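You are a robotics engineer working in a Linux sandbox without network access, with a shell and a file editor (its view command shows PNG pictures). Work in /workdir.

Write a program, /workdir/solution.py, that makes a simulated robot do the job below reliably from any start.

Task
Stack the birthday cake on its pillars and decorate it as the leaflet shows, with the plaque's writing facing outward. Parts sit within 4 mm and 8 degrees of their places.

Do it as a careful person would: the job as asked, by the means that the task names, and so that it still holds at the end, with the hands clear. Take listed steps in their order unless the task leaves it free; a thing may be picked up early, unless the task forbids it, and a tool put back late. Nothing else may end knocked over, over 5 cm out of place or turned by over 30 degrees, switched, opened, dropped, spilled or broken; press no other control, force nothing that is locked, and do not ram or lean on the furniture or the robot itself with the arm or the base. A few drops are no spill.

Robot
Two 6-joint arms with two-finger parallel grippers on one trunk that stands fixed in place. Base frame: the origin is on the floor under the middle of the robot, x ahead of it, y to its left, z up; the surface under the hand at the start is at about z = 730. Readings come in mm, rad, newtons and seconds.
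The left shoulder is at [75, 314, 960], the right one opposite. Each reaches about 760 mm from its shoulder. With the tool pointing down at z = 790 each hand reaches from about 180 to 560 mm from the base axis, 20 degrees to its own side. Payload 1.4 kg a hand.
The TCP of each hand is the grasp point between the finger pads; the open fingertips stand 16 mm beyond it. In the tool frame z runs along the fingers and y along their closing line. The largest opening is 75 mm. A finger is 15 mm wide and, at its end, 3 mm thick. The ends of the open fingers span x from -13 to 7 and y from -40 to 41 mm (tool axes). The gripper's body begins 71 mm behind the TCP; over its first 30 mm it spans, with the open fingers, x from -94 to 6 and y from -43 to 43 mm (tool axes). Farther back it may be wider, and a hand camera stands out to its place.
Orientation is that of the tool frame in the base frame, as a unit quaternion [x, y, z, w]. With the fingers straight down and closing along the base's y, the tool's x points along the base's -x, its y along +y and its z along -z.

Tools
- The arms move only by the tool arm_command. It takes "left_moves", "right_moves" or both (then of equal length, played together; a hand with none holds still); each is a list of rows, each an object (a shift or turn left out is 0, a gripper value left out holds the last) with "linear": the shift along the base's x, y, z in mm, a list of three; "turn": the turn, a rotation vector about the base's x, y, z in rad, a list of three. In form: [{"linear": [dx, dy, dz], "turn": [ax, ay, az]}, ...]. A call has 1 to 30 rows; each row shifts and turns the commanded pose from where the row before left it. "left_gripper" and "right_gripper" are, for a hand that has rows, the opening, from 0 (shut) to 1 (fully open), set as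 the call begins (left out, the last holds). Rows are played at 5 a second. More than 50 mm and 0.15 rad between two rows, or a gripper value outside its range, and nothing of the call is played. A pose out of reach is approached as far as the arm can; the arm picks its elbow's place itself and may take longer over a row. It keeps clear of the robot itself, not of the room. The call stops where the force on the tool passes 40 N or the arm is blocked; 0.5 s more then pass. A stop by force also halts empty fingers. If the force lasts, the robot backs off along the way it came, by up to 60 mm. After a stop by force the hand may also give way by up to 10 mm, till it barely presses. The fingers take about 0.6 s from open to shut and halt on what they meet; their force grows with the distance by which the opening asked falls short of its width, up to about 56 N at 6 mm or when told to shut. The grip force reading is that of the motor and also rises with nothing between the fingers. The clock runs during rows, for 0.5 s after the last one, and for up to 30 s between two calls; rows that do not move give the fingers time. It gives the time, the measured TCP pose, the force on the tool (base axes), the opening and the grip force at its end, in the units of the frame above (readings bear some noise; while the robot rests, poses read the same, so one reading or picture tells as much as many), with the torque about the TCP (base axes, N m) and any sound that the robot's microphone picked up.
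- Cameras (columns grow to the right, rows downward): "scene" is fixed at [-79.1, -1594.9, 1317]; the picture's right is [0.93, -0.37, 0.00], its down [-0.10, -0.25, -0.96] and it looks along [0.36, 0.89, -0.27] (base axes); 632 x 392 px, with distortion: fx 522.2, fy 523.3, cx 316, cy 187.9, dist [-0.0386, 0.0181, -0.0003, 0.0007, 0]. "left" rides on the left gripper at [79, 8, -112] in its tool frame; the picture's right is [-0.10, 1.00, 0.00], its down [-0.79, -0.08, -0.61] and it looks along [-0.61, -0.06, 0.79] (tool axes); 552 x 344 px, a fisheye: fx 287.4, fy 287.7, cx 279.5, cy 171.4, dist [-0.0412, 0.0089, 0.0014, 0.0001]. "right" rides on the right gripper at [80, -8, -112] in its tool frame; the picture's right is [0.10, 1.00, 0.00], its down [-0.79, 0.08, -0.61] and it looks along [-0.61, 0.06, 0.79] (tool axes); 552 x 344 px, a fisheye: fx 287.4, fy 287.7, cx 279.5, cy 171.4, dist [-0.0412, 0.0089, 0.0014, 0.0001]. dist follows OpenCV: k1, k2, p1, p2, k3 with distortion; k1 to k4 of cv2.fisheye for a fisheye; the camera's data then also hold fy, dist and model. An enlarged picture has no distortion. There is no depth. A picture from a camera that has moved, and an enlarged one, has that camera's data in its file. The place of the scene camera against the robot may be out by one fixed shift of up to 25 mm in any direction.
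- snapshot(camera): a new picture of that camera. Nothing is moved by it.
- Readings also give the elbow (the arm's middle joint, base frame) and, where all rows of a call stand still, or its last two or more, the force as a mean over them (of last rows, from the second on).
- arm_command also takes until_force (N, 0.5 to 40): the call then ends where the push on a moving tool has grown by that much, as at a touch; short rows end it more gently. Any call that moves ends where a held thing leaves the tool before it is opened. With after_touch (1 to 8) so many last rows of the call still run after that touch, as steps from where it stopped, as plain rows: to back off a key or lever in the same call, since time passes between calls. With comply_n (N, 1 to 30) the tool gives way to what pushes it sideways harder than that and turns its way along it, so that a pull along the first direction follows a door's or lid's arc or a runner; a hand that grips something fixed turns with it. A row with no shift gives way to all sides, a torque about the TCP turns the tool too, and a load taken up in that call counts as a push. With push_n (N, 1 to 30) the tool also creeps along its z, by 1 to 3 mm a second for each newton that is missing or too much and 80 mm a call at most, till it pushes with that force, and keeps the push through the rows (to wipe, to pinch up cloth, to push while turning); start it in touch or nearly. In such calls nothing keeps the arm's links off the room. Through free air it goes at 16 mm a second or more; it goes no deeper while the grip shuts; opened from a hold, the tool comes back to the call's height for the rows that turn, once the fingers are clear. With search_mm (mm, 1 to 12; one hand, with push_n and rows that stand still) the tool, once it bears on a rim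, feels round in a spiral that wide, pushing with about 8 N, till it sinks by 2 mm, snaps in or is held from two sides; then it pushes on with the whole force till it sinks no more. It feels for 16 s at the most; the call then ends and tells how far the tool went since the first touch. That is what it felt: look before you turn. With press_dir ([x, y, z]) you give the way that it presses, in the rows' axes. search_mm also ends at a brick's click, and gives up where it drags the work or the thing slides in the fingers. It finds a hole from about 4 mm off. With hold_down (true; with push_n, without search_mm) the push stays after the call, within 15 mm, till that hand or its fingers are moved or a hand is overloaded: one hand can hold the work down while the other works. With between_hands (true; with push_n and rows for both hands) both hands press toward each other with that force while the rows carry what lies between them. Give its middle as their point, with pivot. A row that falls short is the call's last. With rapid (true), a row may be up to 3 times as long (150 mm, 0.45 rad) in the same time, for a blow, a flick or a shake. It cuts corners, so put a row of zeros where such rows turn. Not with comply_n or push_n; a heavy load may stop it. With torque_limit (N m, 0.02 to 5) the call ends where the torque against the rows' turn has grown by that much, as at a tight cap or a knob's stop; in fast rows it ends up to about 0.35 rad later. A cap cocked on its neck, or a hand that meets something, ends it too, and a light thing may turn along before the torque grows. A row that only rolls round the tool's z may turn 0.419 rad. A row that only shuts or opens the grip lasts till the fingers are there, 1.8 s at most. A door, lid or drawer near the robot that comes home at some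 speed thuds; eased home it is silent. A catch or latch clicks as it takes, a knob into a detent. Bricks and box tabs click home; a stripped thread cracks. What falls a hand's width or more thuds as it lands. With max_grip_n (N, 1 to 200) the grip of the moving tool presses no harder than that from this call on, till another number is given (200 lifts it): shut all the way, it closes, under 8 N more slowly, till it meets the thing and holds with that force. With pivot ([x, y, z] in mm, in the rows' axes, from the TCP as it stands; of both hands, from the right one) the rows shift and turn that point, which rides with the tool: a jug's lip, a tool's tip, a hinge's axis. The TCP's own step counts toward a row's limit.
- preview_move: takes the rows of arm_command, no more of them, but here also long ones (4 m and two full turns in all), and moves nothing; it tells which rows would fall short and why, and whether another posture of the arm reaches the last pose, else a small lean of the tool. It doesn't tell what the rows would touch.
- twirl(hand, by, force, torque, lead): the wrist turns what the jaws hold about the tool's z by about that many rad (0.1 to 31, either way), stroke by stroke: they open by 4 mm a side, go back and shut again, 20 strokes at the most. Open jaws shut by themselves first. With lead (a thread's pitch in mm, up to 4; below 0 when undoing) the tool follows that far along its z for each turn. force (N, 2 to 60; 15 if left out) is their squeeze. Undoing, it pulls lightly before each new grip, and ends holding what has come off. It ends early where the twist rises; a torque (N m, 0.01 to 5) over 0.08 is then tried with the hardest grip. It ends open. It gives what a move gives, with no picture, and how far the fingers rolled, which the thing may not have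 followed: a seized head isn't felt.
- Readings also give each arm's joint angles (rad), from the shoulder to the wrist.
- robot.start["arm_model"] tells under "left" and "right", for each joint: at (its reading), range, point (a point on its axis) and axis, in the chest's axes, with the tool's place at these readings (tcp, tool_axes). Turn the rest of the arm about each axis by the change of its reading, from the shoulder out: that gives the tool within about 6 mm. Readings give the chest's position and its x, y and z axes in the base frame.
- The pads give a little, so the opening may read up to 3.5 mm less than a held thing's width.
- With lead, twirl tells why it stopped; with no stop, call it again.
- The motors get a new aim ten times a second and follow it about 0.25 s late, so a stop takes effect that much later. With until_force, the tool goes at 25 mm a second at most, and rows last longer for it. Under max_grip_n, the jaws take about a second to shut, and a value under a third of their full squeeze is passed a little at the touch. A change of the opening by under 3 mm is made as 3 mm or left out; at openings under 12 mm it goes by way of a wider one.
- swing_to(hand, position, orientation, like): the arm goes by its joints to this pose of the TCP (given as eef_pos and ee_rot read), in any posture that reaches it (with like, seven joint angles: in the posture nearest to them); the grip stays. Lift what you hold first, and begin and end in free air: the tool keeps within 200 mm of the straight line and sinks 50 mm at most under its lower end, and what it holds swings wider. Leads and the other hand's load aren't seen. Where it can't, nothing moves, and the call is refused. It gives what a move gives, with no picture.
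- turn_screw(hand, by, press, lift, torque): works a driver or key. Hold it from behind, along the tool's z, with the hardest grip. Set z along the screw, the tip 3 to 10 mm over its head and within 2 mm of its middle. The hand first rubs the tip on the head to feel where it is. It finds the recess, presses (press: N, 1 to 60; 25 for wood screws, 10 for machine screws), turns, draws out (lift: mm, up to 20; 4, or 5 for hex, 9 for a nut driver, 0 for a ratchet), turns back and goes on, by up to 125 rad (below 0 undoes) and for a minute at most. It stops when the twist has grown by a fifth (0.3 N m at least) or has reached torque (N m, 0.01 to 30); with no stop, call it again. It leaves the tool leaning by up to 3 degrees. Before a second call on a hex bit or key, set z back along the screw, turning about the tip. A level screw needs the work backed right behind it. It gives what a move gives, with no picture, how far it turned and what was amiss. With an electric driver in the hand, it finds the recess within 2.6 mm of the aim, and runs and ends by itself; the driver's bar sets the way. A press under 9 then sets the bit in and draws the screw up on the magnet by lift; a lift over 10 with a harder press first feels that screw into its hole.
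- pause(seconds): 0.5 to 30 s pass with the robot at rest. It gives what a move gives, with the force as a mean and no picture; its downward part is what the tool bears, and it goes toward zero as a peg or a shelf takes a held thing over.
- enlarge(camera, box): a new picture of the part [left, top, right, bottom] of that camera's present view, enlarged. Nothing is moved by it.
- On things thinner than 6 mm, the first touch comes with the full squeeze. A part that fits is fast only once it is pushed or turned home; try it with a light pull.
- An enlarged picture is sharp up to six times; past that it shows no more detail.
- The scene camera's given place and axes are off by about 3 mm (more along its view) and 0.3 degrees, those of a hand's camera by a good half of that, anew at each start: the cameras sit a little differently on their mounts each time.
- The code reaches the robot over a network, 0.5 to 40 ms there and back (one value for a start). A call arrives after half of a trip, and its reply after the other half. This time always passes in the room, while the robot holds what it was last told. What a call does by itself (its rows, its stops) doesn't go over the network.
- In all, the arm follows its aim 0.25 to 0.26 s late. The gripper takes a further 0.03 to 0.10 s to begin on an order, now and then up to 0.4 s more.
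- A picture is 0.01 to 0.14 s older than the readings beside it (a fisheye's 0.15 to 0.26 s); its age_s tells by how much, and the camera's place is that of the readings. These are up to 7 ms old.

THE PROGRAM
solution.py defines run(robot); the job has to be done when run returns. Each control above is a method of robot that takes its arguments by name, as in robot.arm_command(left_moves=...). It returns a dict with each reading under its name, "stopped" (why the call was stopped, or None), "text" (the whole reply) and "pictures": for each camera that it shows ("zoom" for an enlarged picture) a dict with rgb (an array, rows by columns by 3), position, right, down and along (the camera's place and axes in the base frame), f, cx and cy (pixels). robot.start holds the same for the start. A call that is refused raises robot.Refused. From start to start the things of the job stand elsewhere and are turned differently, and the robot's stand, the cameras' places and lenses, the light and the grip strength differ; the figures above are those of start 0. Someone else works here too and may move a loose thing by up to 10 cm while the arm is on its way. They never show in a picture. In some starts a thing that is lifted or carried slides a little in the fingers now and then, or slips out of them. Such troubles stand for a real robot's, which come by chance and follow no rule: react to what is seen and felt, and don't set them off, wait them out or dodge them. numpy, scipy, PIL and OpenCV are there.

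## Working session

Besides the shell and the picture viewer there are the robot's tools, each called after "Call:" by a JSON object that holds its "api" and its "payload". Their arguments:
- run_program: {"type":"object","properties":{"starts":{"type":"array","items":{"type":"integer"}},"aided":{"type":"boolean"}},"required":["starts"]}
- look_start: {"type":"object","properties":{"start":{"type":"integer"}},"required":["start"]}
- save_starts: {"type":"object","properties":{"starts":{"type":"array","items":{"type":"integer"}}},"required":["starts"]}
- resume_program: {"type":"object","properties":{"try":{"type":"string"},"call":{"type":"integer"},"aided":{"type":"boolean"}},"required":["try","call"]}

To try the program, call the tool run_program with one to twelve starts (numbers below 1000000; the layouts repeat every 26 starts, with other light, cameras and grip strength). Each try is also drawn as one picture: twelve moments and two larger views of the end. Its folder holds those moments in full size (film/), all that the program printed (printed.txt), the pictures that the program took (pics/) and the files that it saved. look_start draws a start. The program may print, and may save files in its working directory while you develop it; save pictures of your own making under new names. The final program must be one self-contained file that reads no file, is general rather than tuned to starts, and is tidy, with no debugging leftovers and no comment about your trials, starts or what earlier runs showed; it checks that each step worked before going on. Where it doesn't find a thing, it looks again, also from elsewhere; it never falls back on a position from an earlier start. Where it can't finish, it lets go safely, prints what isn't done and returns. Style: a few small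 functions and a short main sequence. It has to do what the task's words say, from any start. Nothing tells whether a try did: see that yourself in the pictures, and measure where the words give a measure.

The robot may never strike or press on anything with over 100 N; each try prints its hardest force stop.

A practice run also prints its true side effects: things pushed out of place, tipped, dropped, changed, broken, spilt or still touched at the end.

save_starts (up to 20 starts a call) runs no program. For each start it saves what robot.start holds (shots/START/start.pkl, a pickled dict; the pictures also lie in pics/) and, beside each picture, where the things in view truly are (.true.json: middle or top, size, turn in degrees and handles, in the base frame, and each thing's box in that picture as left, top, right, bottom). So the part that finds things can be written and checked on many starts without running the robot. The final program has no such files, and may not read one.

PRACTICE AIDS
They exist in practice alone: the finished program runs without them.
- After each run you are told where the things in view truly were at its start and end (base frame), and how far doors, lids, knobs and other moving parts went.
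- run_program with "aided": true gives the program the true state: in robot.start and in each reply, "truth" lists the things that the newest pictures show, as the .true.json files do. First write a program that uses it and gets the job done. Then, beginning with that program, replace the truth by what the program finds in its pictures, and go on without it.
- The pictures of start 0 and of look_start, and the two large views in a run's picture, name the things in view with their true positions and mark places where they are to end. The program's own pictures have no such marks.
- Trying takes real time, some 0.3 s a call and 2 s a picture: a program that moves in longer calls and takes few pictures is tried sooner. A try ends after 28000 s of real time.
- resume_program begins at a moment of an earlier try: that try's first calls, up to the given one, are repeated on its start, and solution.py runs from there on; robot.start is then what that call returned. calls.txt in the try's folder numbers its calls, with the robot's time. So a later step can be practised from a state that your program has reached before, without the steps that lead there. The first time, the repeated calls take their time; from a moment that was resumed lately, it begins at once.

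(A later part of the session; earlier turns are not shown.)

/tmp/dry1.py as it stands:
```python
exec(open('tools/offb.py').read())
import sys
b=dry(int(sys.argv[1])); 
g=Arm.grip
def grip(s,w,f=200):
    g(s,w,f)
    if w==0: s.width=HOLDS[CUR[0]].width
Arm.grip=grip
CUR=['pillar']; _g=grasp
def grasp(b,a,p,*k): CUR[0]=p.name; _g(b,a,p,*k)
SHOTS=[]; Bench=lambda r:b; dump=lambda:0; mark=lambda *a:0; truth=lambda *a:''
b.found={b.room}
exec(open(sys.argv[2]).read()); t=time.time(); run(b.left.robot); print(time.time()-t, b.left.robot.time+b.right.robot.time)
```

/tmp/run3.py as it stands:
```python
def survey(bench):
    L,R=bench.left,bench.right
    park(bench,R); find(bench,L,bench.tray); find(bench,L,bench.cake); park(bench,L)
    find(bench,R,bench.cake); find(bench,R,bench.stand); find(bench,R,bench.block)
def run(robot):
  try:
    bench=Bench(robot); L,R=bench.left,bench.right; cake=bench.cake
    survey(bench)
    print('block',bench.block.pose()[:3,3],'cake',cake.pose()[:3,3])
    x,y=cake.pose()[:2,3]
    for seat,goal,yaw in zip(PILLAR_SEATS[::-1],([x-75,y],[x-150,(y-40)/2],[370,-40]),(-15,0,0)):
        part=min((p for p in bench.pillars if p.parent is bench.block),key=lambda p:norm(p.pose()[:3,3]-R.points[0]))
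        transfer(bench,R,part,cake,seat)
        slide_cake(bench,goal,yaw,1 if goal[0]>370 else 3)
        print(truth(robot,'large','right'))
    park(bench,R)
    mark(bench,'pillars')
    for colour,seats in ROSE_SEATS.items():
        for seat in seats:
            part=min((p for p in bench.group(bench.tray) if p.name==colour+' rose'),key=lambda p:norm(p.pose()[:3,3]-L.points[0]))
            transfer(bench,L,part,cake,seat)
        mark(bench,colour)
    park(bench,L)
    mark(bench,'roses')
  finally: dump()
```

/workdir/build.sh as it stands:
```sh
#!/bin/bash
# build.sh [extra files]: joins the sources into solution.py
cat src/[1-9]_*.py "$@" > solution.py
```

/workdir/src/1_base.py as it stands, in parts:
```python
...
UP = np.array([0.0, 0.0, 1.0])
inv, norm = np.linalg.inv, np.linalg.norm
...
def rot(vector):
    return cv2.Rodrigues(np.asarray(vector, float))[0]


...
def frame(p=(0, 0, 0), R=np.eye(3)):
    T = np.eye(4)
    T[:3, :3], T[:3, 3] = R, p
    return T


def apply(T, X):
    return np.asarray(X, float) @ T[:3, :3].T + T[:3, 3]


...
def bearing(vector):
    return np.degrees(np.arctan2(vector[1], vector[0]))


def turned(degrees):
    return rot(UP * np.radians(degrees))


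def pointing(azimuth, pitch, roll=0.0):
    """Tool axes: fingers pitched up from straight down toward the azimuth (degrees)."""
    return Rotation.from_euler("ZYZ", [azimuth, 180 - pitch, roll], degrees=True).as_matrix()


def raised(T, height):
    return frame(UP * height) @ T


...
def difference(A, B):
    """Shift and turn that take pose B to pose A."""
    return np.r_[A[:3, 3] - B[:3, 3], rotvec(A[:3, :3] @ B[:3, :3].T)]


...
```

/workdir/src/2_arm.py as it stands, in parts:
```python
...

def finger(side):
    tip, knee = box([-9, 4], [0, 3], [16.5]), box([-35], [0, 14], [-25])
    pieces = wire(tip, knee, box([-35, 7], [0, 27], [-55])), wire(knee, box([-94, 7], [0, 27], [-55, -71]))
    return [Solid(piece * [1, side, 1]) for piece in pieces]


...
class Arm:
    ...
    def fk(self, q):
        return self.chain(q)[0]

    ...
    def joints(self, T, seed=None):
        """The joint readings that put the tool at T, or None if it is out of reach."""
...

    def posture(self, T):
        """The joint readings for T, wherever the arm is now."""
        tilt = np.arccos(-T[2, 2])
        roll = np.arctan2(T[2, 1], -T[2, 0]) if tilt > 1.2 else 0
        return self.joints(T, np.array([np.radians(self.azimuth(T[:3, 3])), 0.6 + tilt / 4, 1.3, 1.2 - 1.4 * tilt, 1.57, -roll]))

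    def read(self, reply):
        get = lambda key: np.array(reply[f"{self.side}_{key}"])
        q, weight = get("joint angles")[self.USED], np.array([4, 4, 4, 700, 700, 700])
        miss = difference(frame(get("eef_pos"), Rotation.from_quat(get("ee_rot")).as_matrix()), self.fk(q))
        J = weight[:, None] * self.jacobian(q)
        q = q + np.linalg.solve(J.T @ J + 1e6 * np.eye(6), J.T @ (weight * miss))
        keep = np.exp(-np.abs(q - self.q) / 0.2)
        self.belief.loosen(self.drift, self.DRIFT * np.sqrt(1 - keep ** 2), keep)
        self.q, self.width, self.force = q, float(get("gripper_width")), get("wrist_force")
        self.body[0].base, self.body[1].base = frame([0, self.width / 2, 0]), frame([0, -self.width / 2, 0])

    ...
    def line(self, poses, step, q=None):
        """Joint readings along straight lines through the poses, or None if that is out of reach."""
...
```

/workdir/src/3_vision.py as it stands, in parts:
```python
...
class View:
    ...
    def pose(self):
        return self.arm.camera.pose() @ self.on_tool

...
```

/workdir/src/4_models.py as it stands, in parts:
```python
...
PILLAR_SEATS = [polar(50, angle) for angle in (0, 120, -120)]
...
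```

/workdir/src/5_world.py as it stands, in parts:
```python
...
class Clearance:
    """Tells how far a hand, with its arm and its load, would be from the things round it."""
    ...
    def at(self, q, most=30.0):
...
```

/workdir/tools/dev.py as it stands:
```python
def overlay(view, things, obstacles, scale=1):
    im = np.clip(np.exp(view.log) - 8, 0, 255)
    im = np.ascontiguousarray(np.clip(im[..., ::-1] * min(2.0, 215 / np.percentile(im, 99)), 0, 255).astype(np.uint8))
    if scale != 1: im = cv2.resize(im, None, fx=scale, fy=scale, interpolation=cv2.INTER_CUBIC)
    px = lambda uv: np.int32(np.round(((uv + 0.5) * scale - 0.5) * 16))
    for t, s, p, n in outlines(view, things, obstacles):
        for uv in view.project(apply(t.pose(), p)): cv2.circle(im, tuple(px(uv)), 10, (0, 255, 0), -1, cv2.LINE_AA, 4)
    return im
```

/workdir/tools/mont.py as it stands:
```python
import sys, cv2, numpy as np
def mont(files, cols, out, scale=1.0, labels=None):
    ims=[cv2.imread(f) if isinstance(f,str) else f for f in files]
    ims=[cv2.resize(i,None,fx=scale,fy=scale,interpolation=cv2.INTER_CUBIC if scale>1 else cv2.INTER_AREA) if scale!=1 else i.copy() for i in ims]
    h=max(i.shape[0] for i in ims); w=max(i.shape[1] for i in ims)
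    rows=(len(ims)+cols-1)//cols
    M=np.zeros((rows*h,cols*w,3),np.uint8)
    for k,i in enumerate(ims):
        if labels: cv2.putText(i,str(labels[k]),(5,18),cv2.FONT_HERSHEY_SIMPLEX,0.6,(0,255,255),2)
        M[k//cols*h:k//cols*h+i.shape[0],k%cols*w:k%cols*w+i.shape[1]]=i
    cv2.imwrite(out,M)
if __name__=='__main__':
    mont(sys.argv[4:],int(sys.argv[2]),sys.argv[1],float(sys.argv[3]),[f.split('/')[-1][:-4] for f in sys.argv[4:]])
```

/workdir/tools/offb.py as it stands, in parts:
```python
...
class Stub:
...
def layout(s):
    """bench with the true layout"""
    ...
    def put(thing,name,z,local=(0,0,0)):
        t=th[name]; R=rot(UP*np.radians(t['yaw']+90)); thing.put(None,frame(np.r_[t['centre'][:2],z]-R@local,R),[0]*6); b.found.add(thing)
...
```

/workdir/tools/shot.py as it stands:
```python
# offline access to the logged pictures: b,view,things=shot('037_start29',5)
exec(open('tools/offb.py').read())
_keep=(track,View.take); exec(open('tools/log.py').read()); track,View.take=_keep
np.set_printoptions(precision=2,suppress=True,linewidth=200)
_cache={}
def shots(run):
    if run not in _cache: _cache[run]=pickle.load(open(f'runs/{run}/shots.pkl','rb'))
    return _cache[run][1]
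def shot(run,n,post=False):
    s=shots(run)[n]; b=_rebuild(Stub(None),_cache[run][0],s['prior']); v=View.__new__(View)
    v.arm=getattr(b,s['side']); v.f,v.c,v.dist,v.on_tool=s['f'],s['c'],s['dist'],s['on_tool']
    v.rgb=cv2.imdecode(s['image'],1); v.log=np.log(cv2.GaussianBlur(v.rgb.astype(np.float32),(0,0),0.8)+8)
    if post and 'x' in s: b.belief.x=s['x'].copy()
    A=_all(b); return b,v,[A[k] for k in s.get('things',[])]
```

View /tmp/m.png

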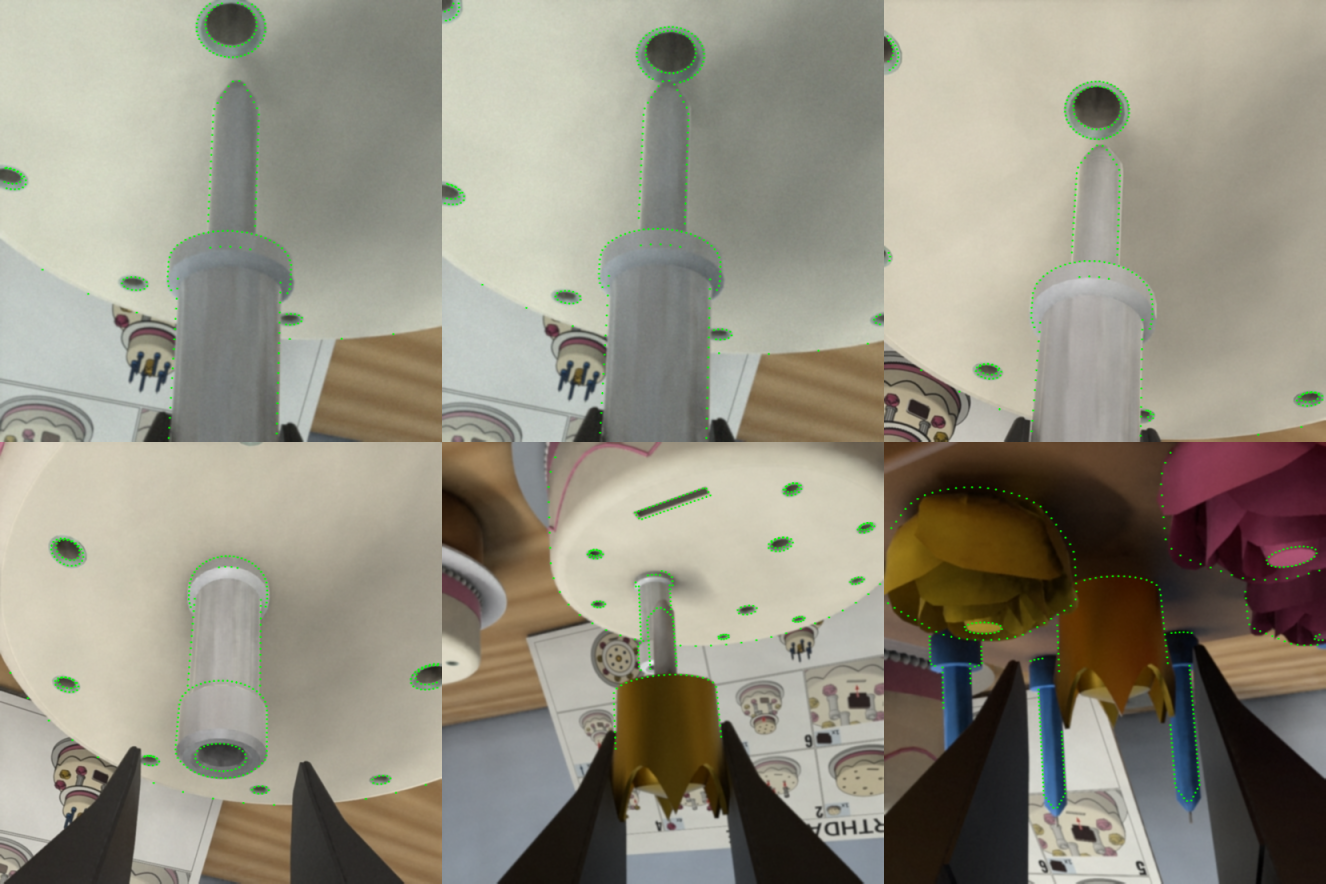

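```bash
cd /workdir; timeout 500 python3 /tmp/dry1.py 3 /tmp/run3.py 2>&1 | grep -v "hover\| in \|down\|left\|grasp" | cut -c1-200 | tail -30; ./build.sh tools/dev.py tools/log.py /tmp/run3.py
```

```text
block [ 480. -450.  779.] cake [610. -39. 820.]
  choose pillar [  9.7  35.  -39.7  22.3]
  choose pillar [ 9.7 35.  22.3 27.1]
   drag [-85.  10.   0.] [-69.54   8.15  -0.  ] [ 1.13 -0.96 -0.82] [552. -39. -13.] True [551.79 -38.77] -13
   drag [-20.   0.   0.] [-20.01  -0.02   0.  ] [ 1.19 -0.95 -0.86] [534. -41. -17.] True [534.05 -41.04] -17

  choose pillar [ 12.   35.  -15.   33.7]
  choose pillar [12.  35.  33.7 38.8]
   drag [-85.  -5.   0.] [-69.89  -4.15  -0.  ] [ 0.98 -0.99 -0.23] [478. -40.   1.] True [477.91 -39.64] 1
   drag [-15.   0.   0.] [-15.    -0.02   0.  ] [ 1.02 -0.98 -0.23] [465. -38.   4.] True [465.33 -38.14] 4

  choose pillar [ 11.5  30.  -21.9  15.3]
  choose pillar [ 8.9 25.  30.3 95.3]
   drag [-95. -10.   0.] [-69.63  -7.36  -0.  ] [ 0.79 -1.12 -0.06] [396. -45.   3.] True [395.66 -44.79] 3
   drag [-25.   0.   0.] [-25.    -0.03   0.  ] [ 0.85 -1.12 -0.06] [371. -45.   3.] True [370.67 -45.12] 3

  choose pink rose [  0.6  35.   -2.9 -34.5]
  choose pink rose [  1.2  35.   10.2 -36.5]
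  choose pink rose [ -1.1  25.   -2.7 -14.4]
  choose pink rose [  1.2  35.    9.1 -50.9]
  choose yellow rose [  0.2  30.    3.7 -57.9]
  choose yellow rose [ -1.   35.   -9.5 -97.8]
  choose yellow rose [  0.7  30.  -15.9 -55.7]
  choose yellow rose [  0.6  35.    3.2 -56.3]
55.36518478393555 475.5000000000001
```

Call:
{"api": "run_program", "payload": {"starts": [29,33,43], "aided": true}}

```text
start 29: the program crashed; ended at 821 s after 443 calls; force stops 0; side effects: cake rose5 is still touched; picture: runs/039_start29/film.png
truly, at the start (base frame, mm): large cake tier middle [610.0, -39.0, 775.0], turned -87.0 degrees; small cake tier middle [564.0, -293.0, 807.0], turned -94.0 degrees; pink sugar rose middle [510.0, 382.0, 760.0], turned -91.0 degrees; yellow sugar rose middle [509.0, 330.0, 760.0], turned -91.0 degrees; pink sugar rose middle [507.0, 278.0, 760.0], turned -91.0 degrees; yellow sugar rose middle [506.0, 226.0, 760.0], turned -91.0 degrees; yellow sugar rose middle [505.0, 174.0, 760.0], turned -91.0 degrees; pink sugar rose middle [561.0, 380.0, 760.0], turned -91.0 degrees; yellow sugar rose middle [559.0, 328.0, 760.0], turned -91.0 degrees; pink sugar rose middle [558.0, 276.0, 760.0], turned -91.0 degrees; gold crown middle [557.0, 224.0, 765.0], turned -91.0 degrees; blue candle middle [556.0, 172.0, 782.0], turned -91.0 degrees; blue candle middle [612.0, 379.0, 782.0], turned -91.0 degrees; blue candle middle [610.0, 327.0, 782.0], turned -91.0 degrees; blue candle middle [609.0, 275.0, 782.0], turned -91.0 degrees; blue candle middle [608.0, 223.0, 782.0], turned -91.0 degrees
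truly, at the end (base frame, mm): large cake tier middle [362.0, -51.0, 775.0], turned -87.0 degrees; small cake tier middle [564.0, -293.0, 807.0], turned -94.0 degrees; pink sugar rose middle [405.0, 32.0, 818.0], turned -140.0 degrees; yellow sugar rose middle [451.0, -79.0, 818.0], turned -157.0 degrees; pink sugar rose middle [413.0, -131.0, 818.0], turned -124.0 degrees; yellow sugar rose middle [448.0, -15.0, 818.0], turned -165.0 degrees; yellow sugar rose middle [351.0, -147.0, 841.0], turned -131.0 degrees; pink sugar rose middle [287.0, 5.0, 818.0], turned -156.0 degrees; yellow sugar rose middle [560.0, 328.0, 760.0], turned -91.0 degrees; pink sugar rose middle [293.0, -115.0, 818.0], turned -105.0 degrees; gold crown middle [557.0, 224.0, 765.0], turned -91.0 degrees; blue candle middle [556.0, 172.0, 782.0], turned -91.0 degrees; blue candle middle [612.0, 379.0, 782.0], turned -91.0 degrees; blue candle middle [610.0, 327.0, 782.0], turned -91.0 degrees; blue candle middle [609.0, 275.0, 782.0], turned -91.0 degrees; blue candle middle [608.0, 223.0, 782.0], turned -91.0 degrees
.5  0.7 -9.3]
   down [-1.6  1.8 -2.8] [-0.   0.1 -1.3]   pushed [-2.1  2.7 -4.7] [-1.   1.4 -4.6]
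[71]  left 0.98 [ 0.  -0.3 -1.2] [0.8 0.  0. ]
MARK pink 604.6
  choose yellow rose [  0.2  30.    5.5 -58. ]
[72][73][74]  grasp err [1.1 0.2 0.9] width 30.1
[75][76]   hover [-2.4 -0. ] 8.6 0.83 0.69 -> [-0.6 -0.8] 9.8
[77]   hover [-0.3  0.1] 9.1 0.89 0.58 -> [-0.3  0.1] 9.1
   in 3 [ 0.1 -0.3  1.9]
   in 8 [ 2.8 -4.  -0.5]
[78]   hover [-0.8 -0.1] 3.7 0.82 0.6 -> [-0.8 -0.5] 3.0
   in 3 [ 0.5  0.9 -0.2]
   in 8 [ 0.7 -1.3 -2.8]
[79]   hover [-1.1 -0.3] 6.4 0.86 0.64 -> [ 0.  -0.5] 5.1
   in 3 [-0.  -1.6  3. ]
   in 8 [-0.2 -2.  -4.4]
   down [-1.9  0.6 -2.5] [ 0.3 -0.1 -2.1]   pushed [-2.2  1.1 -6.3] [-0.8  1.  -5.4]
[80]  left 0.96 [-0.  -0.3 -1.1] [ 0.7 -0.   0. ]
  choose yellow rose [ -0.5  35.   -7.9 -82.9]
[81][82][83]  grasp err [-0.8  0.2 -1.4] width 30.1
[84][85]   hover [-0.4  0.7] 10.1 0.76 0.65 -> [-0.5  0.5] 10.0
   in 3 [-0.8  1.5 -2.7]
   in 8 [-0.3  1.  -9.1]
   down [ 0.5  3.6 -3. ] [-0.3 -0.3 -1.6]   pushed [-0.6  4.5 -5.1] [-0.7  0.4 -6. ]
[86]  left 1.0 [-0.1 -0.2 -1.1] [ 0.6 -0.4  0. ]
  choose yellow rose [  0.1  30.  -14.4 -56. ]
[87][88][89]  grasp err [-0.5  0.  -0.4] width 29.8
[90][91]   hover [-3.7 -0.5] 14.3 0.85 0.69 -> [-0.5 -0.9] 8.6
[92]   hover [0.8 0.2] 8.0 0.89 0.63 -> [ 0.1 -0.3] 7.9
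   in 3 [ 0.4 -0.6  1.4]
   in 8 [ 0.3 -1.2 -0.1]
[93]   hover [0.2 0.7] 4.5 0.79 0.54 -> [-0.1  0.4] 3.9
   in 3 [ 0.   0.9 -0.6]
   in 8 [-0.1  0.3 -1.3]
[94]   hover [0.4 0.4] 8.4 0.96 0.66 -> [-0.2  0.2] 8.0
   in 3 [-0.5  0.6 -1.7]
   in 8 [-0.2  0.7 -2. ]
[95]   hover [-0.3  1.4] 8.4 0.91 0.6 -> [ 0.3 -0.3] 8.4
   in 3 [-0.  -0.3 -0.1]
   in 8 [ 0.2 -0.5 -1.5]
[96]   hover [ 1.1 -1.1] 10.1 0.96 0.74 -> [-0.2 -0. ] 8.8
   in 3 [-0.7  0.1 -1.3]
   in 8 [-0.1 -0.4 -1.6]
Traceback (most recent call last):
  File "solution.py", line 1158, in run
    transfer(bench,L,part,cake,seat)
    ~~~~~~~~^^^^^^^^^^^^^^^^^^^^^^^^
  File "solution.py", line 1020, in transfer
    set_in(bench, arm, part, support, seat, setting)
    ~~~~~~^^^^^^^^^^^^^^^^^^^^^^^^^^^^^^^^^^^^^^^^^^
  File "solution.py", line 998, in set_in
    raise Trouble(f"the {part.name} does not find its hole")
<run_path>.Trouble: the yellow rose does not find its hole

start 33: the program crashed; ended at 147 s after 76 calls; force stops 0; side effects: cake pillar2 is still touched; picture: runs/039_start33/film.png
truly, at the start (base frame, mm): large cake tier middle [566.0, -34.0, 775.0], turned -84.0 degrees; small cake tier middle [550.0, -293.0, 807.0], turned -87.0 degrees; pink sugar rose middle [400.0, 349.0, 760.0], turned -62.0 degrees; yellow sugar rose middle [425.0, 304.0, 760.0], turned -62.0 degrees; pink sugar rose middle [449.0, 258.0, 760.0], turned -62.0 degrees; yellow sugar rose middle [474.0, 212.0, 760.0], turned -62.0 degrees; yellow sugar rose middle [499.0, 167.0, 760.0], turned -62.0 degrees; pink sugar rose middle [445.0, 374.0, 760.0], turned -62.0 degrees; yellow sugar rose middle [470.0, 328.0, 760.0], turned -62.0 degrees; pink sugar rose middle [494.0, 282.0, 760.0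], turned -62.0 degrees; gold crown middle [519.0, 237.0, 765.0], turned -62.0 degrees; blue candle middle [544.0, 191.0, 782.0], turned -62.0 degrees; blue candle middle [490.0, 398.0, 782.0], turned -62.0 degrees; blue candle middle [514.0, 352.0, 782.0], turned -62.0 degrees; blue candle middle [539.0, 307.0, 782.0], turned -62.0 degrees; blue candle middle [564.0, 261.0, 782.0], turned -62.0 degrees
truly, at the end (base frame, mm): large cake tier middle [493.0, -18.0, 775.0], turned -99.0 degrees; small cake tier middle [550.0, -293.0, 807.0], turned -87.0 degrees; pink sugar rose middle [400.0, 349.0, 760.0], turned -62.0 degrees; yellow sugar rose middle [425.0, 304.0, 760.0], turned -62.0 degrees; pink sugar rose middle [449.0, 258.0, 760.0], turned -62.0 degrees; yellow sugar rose middle [474.0, 212.0, 760.0], turned -62.0 degrees; yellow sugar rose middle [499.0, 167.0, 760.0], turned -62.0 degrees; pink sugar rose middle [445.0, 374.0, 760.0], turned -62.0 degrees; yellow sugar rose middle [470.0, 328.0, 760.0], turned -62.0 degrees; pink sugar rose middle [494.0, 282.0, 760.0], turned -62.0 degrees; gold crown middle [519.0, 237.0, 765.0], turned -62.0 degrees; blue candle middle [544.0, 191.0, 782.0], turned -62.0 degrees; blue candle middle [490.0, 398.0, 782.0], turned -62.0 degrees; blue candle middle [514.0, 352.0, 782.0], turned -62.0 degrees; blue candle middle [539.0, 307.0, 782.0], turned -62.0 degrees; blue candle middle [564.0, 261.0, 782.0], turned -62.0 degrees
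[0][1][2][3][4]block [ 370.1 -426.4  779.1] cake [555.7 -18.7 820.1]
  choose pillar [ 11.7  30.  -29.1  26.1]
[5][6][7]  grasp err [ 0.2 -0.4 -0.8] width 21.8
[8][9]   hover [0.8 0.7] 4.8 0.28 0.81 -> [0.7 0.4] 3.5
   in 3 [ 0.4  0.8 -1.4]
   in 8 [ 0.9  0.5 -4.4]
   down [-1.2 -0.6  0.4] [ 0.4  0.3 -2.7]   pushed [-2.  -0.2 -5.1] [-0.8 -0.4 -5.9]
[10]  left 0.45 [ 0.   0.  -1.4] [-0.5 -1.   0. ]
  choose pillar [ 9.8 25.  25.2 32.9]
[11][12][13]  grasp err [ 0.2 -0.3  2. ] width 21.8
[14]   drag [-85.  20.   0.] [-69.1  18.1  -0. ] [-6.6  1.3 -1.2] [496. -21. -12.] True [496.  -20.1] -5
[15]   drag [-25.  10.   0.] [-23.   10.3   0. ] [-6.7  2.2 -0.1] [477. -13. -12.] True [477.9 -12.3] -9
[16]  left 0.42 [-0.1 -0.1 -1.6] [ 0.1 -0.9  0. ]
[([493.0, -18.0, 775.0], -99.0, 0)]
  choose pillar [ 10.2  25.  -16.3  39.9]
[17][18][19]  grasp err [-0.2 -0.3  0.2] width 21.8
Traceback (most recent call last):
  File "solution.py", line 1150, in run
    transfer(bench,R,part,cake,seat)
    ~~~~~~~~^^^^^^^^^^^^^^^^^^^^^^^^
  File "solution.py", line 1020, in transfer
    set_in(bench, arm, part, support, seat, setting)
    ~~~~~~^^^^^^^^^^^^^^^^^^^^^^^^^^^^^^^^^^^^^^^^^^
  File "solution.py", line 980, in set_in
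    approach(bench, arm, support, lambda: pose(25))
    ~~~~~~~~^^^^^^^^^^^^^^^^^^^^^^^^^^^^^^^^^^^^^^^
  File "solution.py", line 891, in approach
    travel(bench, arm, pose())
    ~~~~~~^^^^^^^^^^^^^^^^^^^^
  File "solution.py", line 813, in travel
    raise Trouble(f"no clear way for the {arm.side} arm")
<run_path>.Trouble: no clear way for the right arm

start 43: the program crashed; ended at 157 s after 79 calls; force stops 0; side effects: cake pillar2 is still touched; picture: runs/039_start43/film.png
truly, at the start (base frame, mm): large cake tier middle [585.0, -43.0, 775.0], turned -88.0 degrees; small cake tier middle [528.0, -294.0, 807.0], turned -86.0 degrees; pink sugar rose middle [463.0, 350.0, 760.0], turned -88.0 degrees; yellow sugar rose middle [464.0, 298.0, 760.0], turned -88.0 degrees; pink sugar rose middle [466.0, 246.0, 760.0], turned -88.0 degrees; yellow sugar rose middle [467.0, 194.0, 760.0], turned -88.0 degrees; yellow sugar rose middle [469.0, 142.0, 760.0], turned -88.0 degrees; pink sugar rose middle [514.0, 351.0, 760.0], turned -88.0 degrees; yellow sugar rose middle [515.0, 299.0, 760.0], turned -88.0 degrees; pink sugar rose middle [517.0, 247.0, 760.0], turned -88.0 degrees; gold crown middle [518.0, 195.0, 765.0], turned -88.0 degrees; blue candle middle [520.0, 143.0, 782.0], turned -88.0 degrees; blue candle middle [565.0, 353.0, 782.0], turned -88.0 degrees; blue candle middle [566.0, 301.0, 782.0], turned -88.0 degrees; blue candle middle [568.0, 249.0, 782.0], turned -88.0 degrees; blue candle middle [569.0, 197.0, 782.0], turned -88.0 degrees
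truly, at the end (base frame, mm): large cake tier middle [517.0, -31.0, 775.0], turned -102.0 degrees; small cake tier middle [528.0, -294.0, 807.0], turned -86.0 degrees; pink sugar rose middle [463.0, 350.0, 760.0], turned -88.0 degrees; yellow sugar rose middle [464.0, 298.0, 760.0], turned -88.0 degrees; pink sugar rose middle [466.0, 246.0, 760.0], turned -88.0 degrees; yellow sugar rose middle [467.0, 194.0, 760.0], turned -88.0 degrees; yellow sugar rose middle [469.0, 142.0, 760.0], turned -88.0 degrees; pink sugar rose middle [514.0, 351.0, 760.0], turned -88.0 degrees; yellow sugar rose middle [515.0, 299.0, 760.0], turned -88.0 degrees; pink sugar rose middle [517.0, 247.0, 760.0], turned -88.0 degrees; gold crown middle [518.0, 195.0, 765.0], turned -88.0 degrees; blue candle middle [520.0, 143.0, 782.0], turned -88.0 degrees; blue candle middle [565.0, 353.0, 782.0], turned -88.0 degrees; blue candle middle [566.0, 301.0, 782.0], turned -88.0 degrees; blue candle middle [568.0, 249.0, 782.0], turned -88.0 degrees; blue candle middle [569.0, 197.0, 782.0], turned -88.0 degrees
[0][1][2][3][4]block [ 508.1 -494.8  778.9] cake [587.4 -33.9 820.3]
  choose pillar [ 11.4  35.  -13.3  23.6]
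[5][6][7]  grasp err [ 1.  -0.1  2.3] width 22.4
[8][9]   hover [-1.3 -1.7] 10.7 0.34 0.89 -> [0.5 0.1] 10.3
   in 3 [-0.   0.5 -2.2]
   in 8 [-0.4  0.  -7.2]
   down [-1.8 -0.3 -2.5] [ 0.1  0.  -1.9]   pushed [-3.  -0.8 -5.3] [-0.9 -0.4 -5.9]
[10]  left 0.49 [-0.  -0.1 -1.4] [-0.2 -0.6  0. ]
  choose pillar [ 9.9 30.  22.9 29.1]
[11][12][13]  grasp err [-0.3  0.   2.1] width 22.0
[14]   drag [-85.  20.   0.] [-66.   14.7   0. ] [-7.1  1.6 -0.4] [529. -36. -14.] True [527.6 -38.3] -7
[15]   drag [-20.  10.   0.] [-17.5  10.7   0. ] [-7.1  3.  -0.1] [514. -31. -13.] True [515.1 -28.6] -12
[16]  left 0.48 [ 0.  -0.1 -0.7] [-0.4 -0.9  0. ]
[([517.0, -31.0, 775.0], -102.0, 0)]
  choose pillar [ 10.1  30.  -34.5  35.9]
[17][18][19]  grasp err [ 0.5 -0.5  0.7] width 23.2
Traceback (most recent call last):
  File "solution.py", line 1150, in run
    transfer(bench,R,part,cake,seat)
    ~~~~~~~~^^^^^^^^^^^^^^^^^^^^^^^^
  File "solution.py", line 1020, in transfer
    set_in(bench, arm, part, support, seat, setting)
    ~~~~~~^^^^^^^^^^^^^^^^^^^^^^^^^^^^^^^^^^^^^^^^^^
  File "solution.py", line 980, in set_in
    approach(bench, arm, support, lambda: pose(25))
    ~~~~~~~~^^^^^^^^^^^^^^^^^^^^^^^^^^^^^^^^^^^^^^^
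  File "solution.py", line 891, in approach
    travel(bench, arm, pose())
    ~~~~~~^^^^^^^^^^^^^^^^^^^^
  File "solution.py", line 813, in travel
    raise Trouble(f"no clear way for the {arm.side} arm")
<run_path>.Trouble: no clear way for the right arm
```

```bash
cd /workdir; cat runs/039_start29/printed.txt | cut -c1-200 | head -120
```

```text
[0][1][2][3][4]block [ 389.2 -440.3  779. ] cake [620.5 -38.2 820.2]
  choose pillar [ 11.4  40.  -14.6  22. ]
[5][6][7]  grasp err [-0.3 -0.1  0.2] width 22.9
[8][9]   hover [-0.9  2.4] 14.3 0.47 0.88 -> [0.1 0.2] 10.2
[10]   hover [ 0.6 -2. ] 9.7 0.47 0.89 -> [-0.1  0. ] 10.2
   in 3 [-0.4 -0.2 -2.3]
   in 8 [ 2.   1.  -2.8]
[11]   hover [-1.5 -0.3] -1.4 0.37 0.88 -> [-0.6  0.8] 0.2
   in 3 [-1.   0.7 -0.9]
   in 8 [ 2.1  1.9 -0.2]
[12]   hover [-0.9  1.1] 6.2 0.49 0.89 -> [-0.6  1. ] 6.5
   in 3 [-0.2  0.7  1.5]
   in 8 [-1.4  0.4 -4.7]
   down [-2.6 -0.3 -1.8] [ 0.3  0.1 -2. ]   pushed [-4.1 -0.2 -9.3] [-1.1 -0.6 -5.6]
[13]  left 0.47 [ 0.1  0.  -1.3] [-0.5 -0.3  0. ]
  choose pillar [11.4 40.  22.1 26.5]
[14][15][16]  grasp err [-0.3  0.6  1.7] width 21.7
[17]   drag [-90.   5.   0.] [-68.2   2.6   0. ] [-7.5  0.3 -0.3] [567. -41. -13.] True [568.3 -39.3] -9
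[18]   drag [-25.   5.   0.] [-27.3   5.9   0. ] [-7.1  1.2 -0.9] [545. -37. -15.] True [544.8 -36.9] -14
[19]  left 0.52 [-0.  -0.1 -1.3] [-0.1 -0.5  0. ]
[([533.0, -40.0, 775.0], -103.0, 0)]
  choose pillar [ 10.5  35.  -16.4  33.4]
[20][21][22]  grasp err [ 0.3 -0.4  1. ] width 22.9
[23][24]   hover [-1.5  0.1] 8.7 0.46 0.9 -> [-0.4  0.2] 8.6
   in 3 [-0.7 -0.1 -1. ]
   in 8 [-0.1  1.  -2.9]
[25]   hover [-1.3  0.4] 5.2 0.45 0.87 -> [-0.6  0.4] 4.9
   in 3 [-1.2 -0.5 -4. ]
   in 8 [-0.8  0.3 -7.3]
   down [-0.7 -1.2  0.5] [ 0.5  0.5 -2.7]   pushed [-2.8 -2.6 -4.3] [-0.8 -0.6 -5.8]
[26]  left 0.4 [-0.1 -0.1 -1.4] [-0.2 -0.8 -0. ]
  choose pillar [10.8 35.  33.4 38.4]
[27][28][29]  grasp err [ 0.4 -1.  -0.7] width 22.3
[30]   drag [-85. -10.   0.] [-71.9  -8.2   0. ] [-6.6 -1.  -0.9] [487. -37.   4.] True [486.3 -38.3] -1
[31]   drag [-15.   0.   0.] [-10.6  -0.2   0. ] [-7.2 -0.3 -0.4] [477. -37.   2.] True [478.4 -37.7] 0
[32]   drag [-10.   0.   0.] [-7.1 -0.1  0. ] [-8.3 -0.8  0.8] [472. -37.   1.] True [472.5 -36.7] 1
[33]  left 0.45 [ 0.  -0.  -0.8] [-0.4 -0.9 -0. ]
[([462.0, -43.0, 775.0], -89.0, 0)]
  choose pillar [ 11.3  30.  -23.1  44.7]
[34][35][36]  grasp err [-0.5  0.4 -1. ] width 23.2
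[37][38]   hover [0.8 0.4] 9.9 0.41 0.82 -> [0.7 0.1] 8.9
   in 3 [-0.3  0.3 -2.4]
   in 8 [-0.1  0.5 -8.2]
   down [-1.7 -1.2 -0.6] [ 0.8  0.6 -3.6]   pushed [-2.3 -1.6 -5.9] [-0.8 -0.6 -5.5]
[39]  left 0.45 [-0.   0.  -1.4] [-0.5 -0.6  0.1]
  choose pillar [10.1 30.  44.6 95.8]
[40][41][42]  grasp err [0.1 0.  0.8] width 23.2
[43]   drag [-105.   -5.    0.] [-68.7  -5.3  -0. ] [-7.1 -0.4 -1.1] [406. -41.   1.] True [410.6 -41.6] 3
[44]   drag [-40.  -5.   0.] [-38.8  -7.5  -0. ] [-7.1 -0.8 -1.4] [372. -48.   1.] True [373.6 -47.9] 3
[45]  left 0.37 [-0.  -0.  -1.1] [-0.7 -0.8  0. ]
[([363.0, -53.0, 775.0], -88.0, 0)]
MARK pillars 357.5
  choose pink rose [  0.6  35.   -3.4 -34.4]
[46][47][48]  grasp err [-1.8 -0.7 -0.9] width 30.4
[49][50]   hover [1.3 1.7] 11.3 1.0 0.73 -> [-0.4  0.1] 10.4
[51]   hover [-0.8 -0.3] 9.4 0.98 0.68 -> [-0.4  0.4] 9.5
   in 3 [-0.6  0.6 -5.9]
   in 8 [-0.2 -0.4 -7.2]
   down [-1.5  0.3 -4.2] [-0.4  0.6 -0.6]   pushed [-2.2  0.6 -5.6] [-0.7  0.9 -6.2]
[52]  left 0.97 [-0.  -0.  -1.6] [ 0.2 -0.  -0. ]
  choose pink rose [  1.1  35.   11.6 -36.6]
[53][54][55]  grasp err [-0.6 -0.5 -0.7] width 29.8
[56][57]   hover [-0.8 -0.3] 8.8 0.73 0.68 -> [-0.8  0.1] 9.4
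   in 3 [-0.9  0.7 -2. ]
   in 8 [-0.5  1.3 -7.8]
   down [-1.7  2.8 -1.8] [-0.1 -0.2 -1.6]   pushed [-3.2  3.9 -6.3] [-1.4  0.9 -4.7]
[58]  left 1.0 [-0.  0. -1.] [-0.1 -0.  -0. ]
  choose pink rose [ -1.1  25.   -1.1 -14.4]
[59][60][61]  grasp err [ 0.5  1.1 -0.4] width 30.4
[62][63]   hover [ 1.1 -1.9] 8.9 0.71 0.52 -> [-1.  -0.2] 9.6
[64]   hover [0.2 0.1] 9.2 0.7 0.52 -> [-0.1 -0.3] 9.2
   in 3 [ 0.  -0.  -0.7]
   in 8 [ 0.4 -0.4 -5.7]
   down [-2.   2.1  0.5] [ 0.1 -0.1 -2.4]   pushed [-2.7  2.8 -1.9] [-0.   0.1 -7.3]
[65]  left 0.98 [-0.1 -0.2 -1.3] [ 0.6 -0.3 -0. ]
  choose pink rose [  0.8  35.   10.8 -51. ]
[66][67][68]  grasp err [-0.5  1.   0.2] width 29.8
[69][70]   hover [1.4 0.6] 7.9 0.99 0.67 -> [ 0.4 -0.3] 8.2
   in 3 [-0.3  1.3  1.8]
   in 8 [-0.5  0.7 -9.3]
   down [-1.6  1.8 -2.8] [-0.   0.1 -1.3]   pushed [-2.1  2.7 -4.7] [-1.   1.4 -4.6]
[71]  left 0.98 [ 0.  -0.3 -1.2] [0.8 0.  0. ]
MARK pink 604.6
  choose yellow rose [  0.2  30.    5.5 -58. ]
[72][73][74]  grasp err [1.1 0.2 0.9] width 30.1
[75][76]   hover [-2.4 -0. ] 8.6 0.83 0.69 -> [-0.6 -0.8] 9.8
[77]   hover [-0.3  0.1] 9.1 0.89 0.58 -> [-0.3  0.1] 9.1
   in 3 [ 0.1 -0.3  1.9]
   in 8 [ 2.8 -4.  -0.5]
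[78]   hover [-0.8 -0.1] 3.7 0.82 0.6 -> [-0.8 -0.5] 3.0
   in 3 [ 0.5  0.9 -0.2]
   in 8 [ 0.7 -1.3 -2.8]
[79]   hover [-1.1 -0.3] 6.4 0.86 0.64 -> [ 0.  -0.5] 5.1
   in 3 [-0.  -1.6  3. ]
   in 8 [-0.2 -2.  -4.4]
   down [-1.9  0.6 -2.5] [ 0.3 -0.1 -2.1]   pushed [-2.2  1.1 -6.3] [-0.8  1.  -5.4]
[80]  left 0.96 [-0.  -0.3 -1.1] [ 0.7 -0.   0. ]
  choose yellow rose [ -0.5  35.   -7.9 -82.9]
[81][82][83]  grasp err [-0.8  0.2 -1.4] width 30.1
[84][85]   hover [-0.4  0.7] 10.1 0.76 0.65 -> [-0.5  0.5] 10.0
   in 3 [-0.8  1.5 -2.7]
   in 8 [-0.3  1.  -9.1]
   down [ 0.5  3.6 -3. ] [-0.3 -0.3 -1.6]   pushed [-0.6  4.5 -5.1] [-0.7  0.4 -6. ]
[86]  left 1.0 [-0.1 -0.2 -1.1] [ 0.6 -0.4  0. ]
  choose yellow rose [  0.1  30.  -14.4 -56. ]
[87][88][89]  grasp err [-0.5  0.  -0.4] width 29.8
[90][91]   hover [-3.7 -0.5] 14.3 0.85 0.69 -> [-0.5 -0.9] 8.6
[92]   hover [0.8 0.2] 8.0 0.89 0.63 -> [ 0.1 -0.3] 7.9
   in 3 [ 0.4 -0.6  1.4]
   in 8 [ 0.3 -1.2 -0.1]
[93]   hover [0.2 0.7] 4.5 0.79 0.54 -> [-0.1  0.4] 3.9
   in 3 [ 0.   0.9 -0.6]
   in 8 [-0.1  0.3 -1.3]
[94]   hover [0.4 0.4] 8.4 0.96 0.66 -> [-0.2  0.2] 8.0
   in 3 [-0.5  0.6 -1.7]
   in 8 [-0.2  0.7 -2. ]
[95]   hover [-0.3  1.4] 8.4 0.91 0.6 -> [ 0.3 -0.3] 8.4
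   in 3 [-0.  -0.3 -0.1]
   in 8 [ 0.2 -0.5 -1.5]
[96]   hover [ 1.1 -1.1] 10.1 0.96 0.74 -> [-0.2 -0. ] 8.8
```

```bash
cd /workdir; python3 tools/mont.py /tmp/m.png 4 0.7 runs/039_start29/ov_0{90,91,92,93,94,95,96,77}.jpg
```

```text
(no output)
```

View /tmp/m.png

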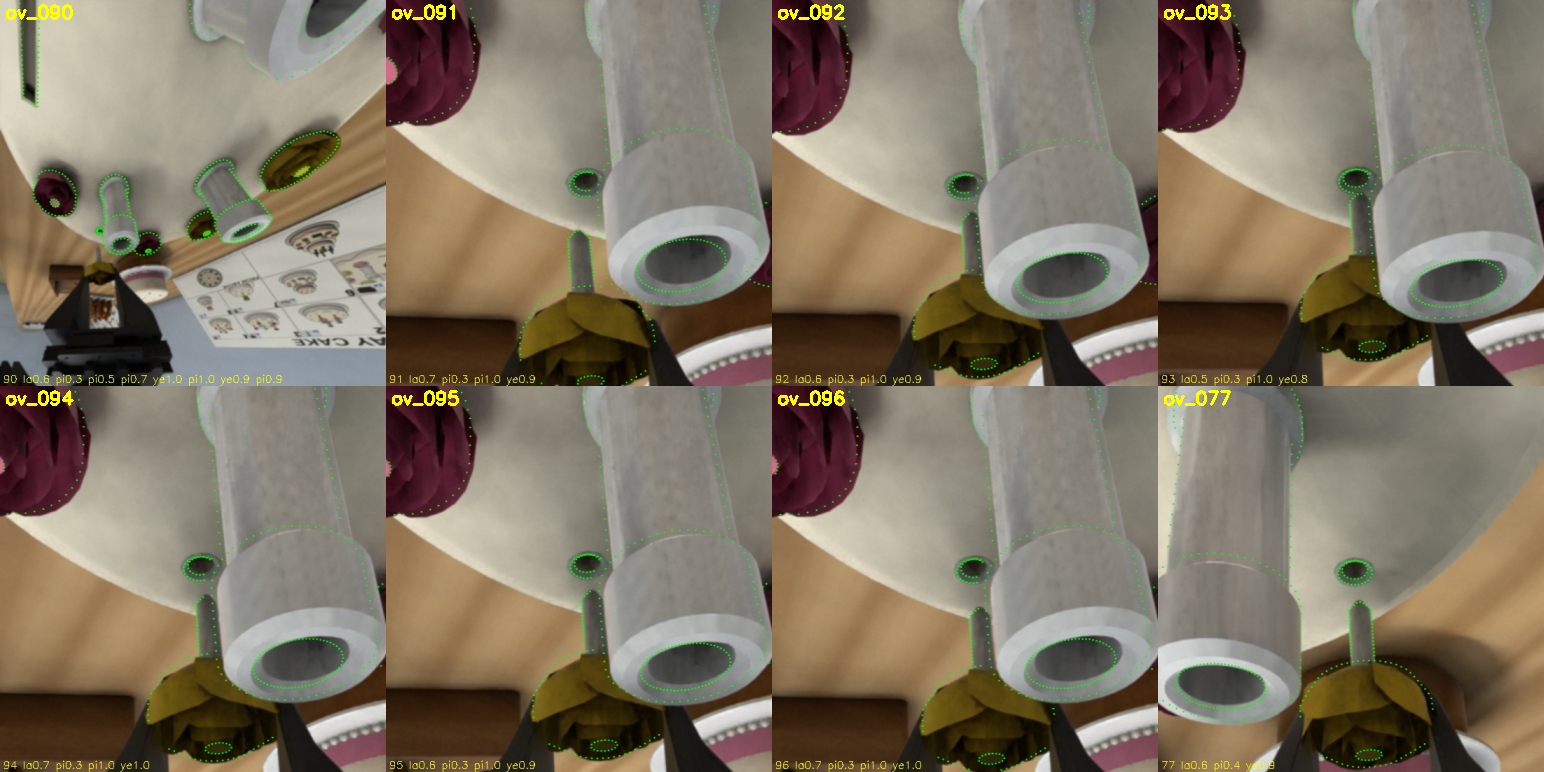

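```bash
cd /workdir; cat > /tmp/p3.py <<'EOF'
exec(open('tools/shot.py').read())
for run in ('039_start33','039_start43'):
    b,v,things=shot(run,19,True); arm=b.right
    part=min((p for p in b.pillars if p.parent is b.block),key=lambda p:norm(p.pose()[:3,3]-arm.pose()[:3,3]))
    part.put(arm,inv(arm.pose())@part.pose(),[0]*6); arm.width=22
    arm.q=arm.joints(raised(arm.pose(),68))
    pitch=np.degrees(np.arccos(-arm.pose()[2,2]))
    goal=frame(apply(b.cake.pose(),PILLAR_SEATS[1])+UP*(47+43+25),pointing(39.9 if '33' in run else 35.9,pitch))
    room=Clearance(b,arm,load=[part]); print(run,pitch,arm.q,arm.posture(goal),room.at(arm.q),room.at(arm.posture(goal)),arm.pose()[:3,3],goal[:3,3])
    start=arm.pose()
    for height in [0, *np.arange(min(start[2, 3], goal[2, 3]) + 25, 1150, 25)]:
        poses = [raised(T, height - T[2, 3]) for T in (start, goal) if height > T[2, 3] + 5] + [goal]
        path = arm.line(poses, 25)
        print(height,None if path is None else np.round([room.at(q) for q in path]).astype(int))
EOF
python3 /tmp/p3.py
```

```text
039_start33 24.71657350600978 [-0.28  0.09  2.08  0.46  1.56 -0.02] [ 0.7   0.79  0.91  0.94  1.56 -0.02] 24.93803081477794 22.943839017733588 [ 388.51 -394.13  895.82] [459.21  33.45 934.98]
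0 [27 29 30 30 30 30 30 30 30 30 13 10  7 -7 -2 16 21 23]
920.8161878780398 [30 30 30 30 30 30 30 30 30 30 30 30 19 18  7 -7 -1 16 22 23]
945.8161878780398 [30 30 30 30 30 30 30 30 30 30 30 30 30 30 30 14 -7 -1 17 30 30 23]
970.8161878780398 [30 30 30 30 30 30 30 30 30 30 30 30 30 30 30 30 15 -3  2 23 30 30 30 23]
995.8161878780398 None
1020.8161878780398 None
1045.8161878780397 None
1070.8161878780397 None
1095.8161878780397 None
1120.8161878780397 None
1145.8161878780397 None
039_start43 30.00711668292119 [-0.32  0.56  1.47  0.59  1.7   0.22] [ 0.63  0.81  0.91  0.88  1.56 -0.03] 24.872578127220024 19.671262940699002 [ 515.04 -461.66  898.92] [499.02  18.4  935.2 ]
0 [ 27  28  18   2 -13 -15 -17 -19 -13  10  28  26   9   9  11  -1   0  16  18  20]
923.9186426881588 [ 30  30  30  30  26   2 -13 -12 -12 -11 -10  11  30  30  16  16  15  -1   0  18  19  20]
948.9186426881588 [30 30 30 30 30 30 11  9  9  9 10 10 18 30 30 30 30 15  6  8 19 30 30 20]
973.9186426881588 [30 30 30 30 30 30 30 30 30 30 30 30 30 30 30 30 30 30 23  8  9 26 30 30 30 20]
998.9186426881588 None
1023.9186426881588 None
1048.9186426881588 None
1073.9186426881588 None
1098.9186426881588 None
1123.9186426881588 None
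1148.9186426881588 None
```

```bash
cd /workdir; cat > /tmp/lay.py <<'EOF'
exec(open('tools/offb.py').read())
for s in range(26):
    b=layout(s); f=lambda t:(t.pose()[:2,3].round(0).astype(int).tolist(),round(bearing(t.pose()[:3,0])))
    print(s,f(b.cake),f(b.stand),f(b.tray))
print(b.left.range, b.left.zero, b.left.axes, b.left.points)
EOF
python3 /tmp/lay.py
```

```text
0 ([571, -36], -6) ([558, -297], -5) ([473, 277], 12)
1 ([588, -30], -3) ([442, -281], 1) ([520, 283], -12)
2 ([587, -20], 1) ([552, -265], 0) ([502, 269], 2)
3 ([610, -39], 3) ([564, -293], -4) ([558, 276], -1)
4 ([604, -46], 1) ([551, -301], 0) ([490, 256], 18)
5 ([603, -34], -5) ([535, -290], 0) ([527, 313], 2)
6 ([617, -34], -3) ([500, -295], -3) ([481, 279], -11)
7 ([566, -34], 6) ([550, -293], 3) ([495, 283], 28)
8 ([590, -30], 4) ([526, -300], 2) ([509, 287], -13)
9 ([591, -44], 2) ([535, -290], 0) ([512, 267], -18)
10 ([582, -37], 2) ([597, -290], -6) ([539, 269], 12)
11 ([569, -39], -1) ([525, -292], 2) ([541, 279], 7)
12 ([630, -40], -4) ([558, -297], -3) ([537, 270], -11)
13 ([642, 8], 0) ([554, -243], 3) ([480, 319], -23)
14 ([604, -24], 0) ([464, -289], -5) ([534, 304], -6)
15 ([604, -35], 5) ([527, -297], -1) ([556, 302], 15)
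16 ([633, -30], 1) ([580, -296], 0) ([539, 272], 6)
17 ([585, -43], 2) ([528, -294], 4) ([516, 247], 2)
18 ([586, -26], 3) ([416, -292], -4) ([486, 307], 23)
19 ([616, -25], 3) ([581, -278], 3) ([493, 305], 3)
20 ([636, -35], 6) ([535, -292], 2) ([513, 300], -6)
21 ([613, 25], 0) ([561, -234], 4) ([469, 325], -20)
22 ([646, 15], 5) ([511, -252], 0) ([490, 316], 2)
23 ([571, 24], -2) ([594, -242], -3) ([470, 320], -3)
24 ([671, -29], -1) ([513, -284], -5) ([494, 281], 22)
25 ([601, 6], 3) ([603, -249], 0) ([500, 339], 8)
[[-2.58  3.02]
 [-1.54  2.06]
 [ 0.03  3.05]
 [-1.54  1.54]
 [ 0.03  3.11]
 [-2.06  2.06]] [-0.8   0.08  1.75  1.33  1.58 -0.79] [[ 0.    0.   -1.  ]
 [-0.72  0.69  0.  ]
 [-0.72  0.69  0.  ]
 [-0.72  0.69  0.  ]
 [ 0.69  0.72 -0.02]
 [ 0.02  0.01  1.  ]] [[  60.1  300.   919.2]
 [  74.   314.4  960.1]
 [  88.8  329.7 1223.2]
 [ 264.   511.1 1217.8]
 [ 290.5  538.6 1143.1]
 [ 262.5  510.  1108.5]]
```

```bash
cd /workdir; cp -r src /tmp/src_backup2; python3 - <<'EOF'
s=open('src/2_arm.py').read()
a=s.index('    def posture(self, T):'); b=s.index('    def read(self, reply):')
s=s[:a]+'''    def posture(self, T):
        """The joint readings for T, wherever the arm is now."""
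        azimuth = self.azimuth(apply(T, WRIST))
        x, y, z = turned(-azimuth) @ T[:3, 2]
        seeds = [np.array([np.radians(azimuth), 0.7, 1.4, 1.0 - np.arctan2(x, -z), np.arccos(SGN * y), roll]) for roll in (0, 1.4, -1.4)]
        return self.joints(T, min(seeds, key=lambda q: norm(difference(T, self.fk(q))[3:])))

'''+s[b:]
s=s.replace('''def finger(side):''','''WRIST = [-44, 0, -186]


def finger(side):''')
open('src/2_arm.py','w').write(s)
EOF
cat > /tmp/t.py <<'EOF'
exec(open('tools/offb.py').read())
b=layout(3); L=b.left
q=L.zero.copy(); q[4]+=0.3; print(rot(-UP*q[0])@L.fk(q)[:3,2], L.azimuth(apply(L.fk(L.zero),WRIST)), np.degrees(q[0]))
EOF
python3 /tmp/t.py
```

```text
[-0.3   0.06 -0.95] 40.97971079906483 -41.03008066711338
```

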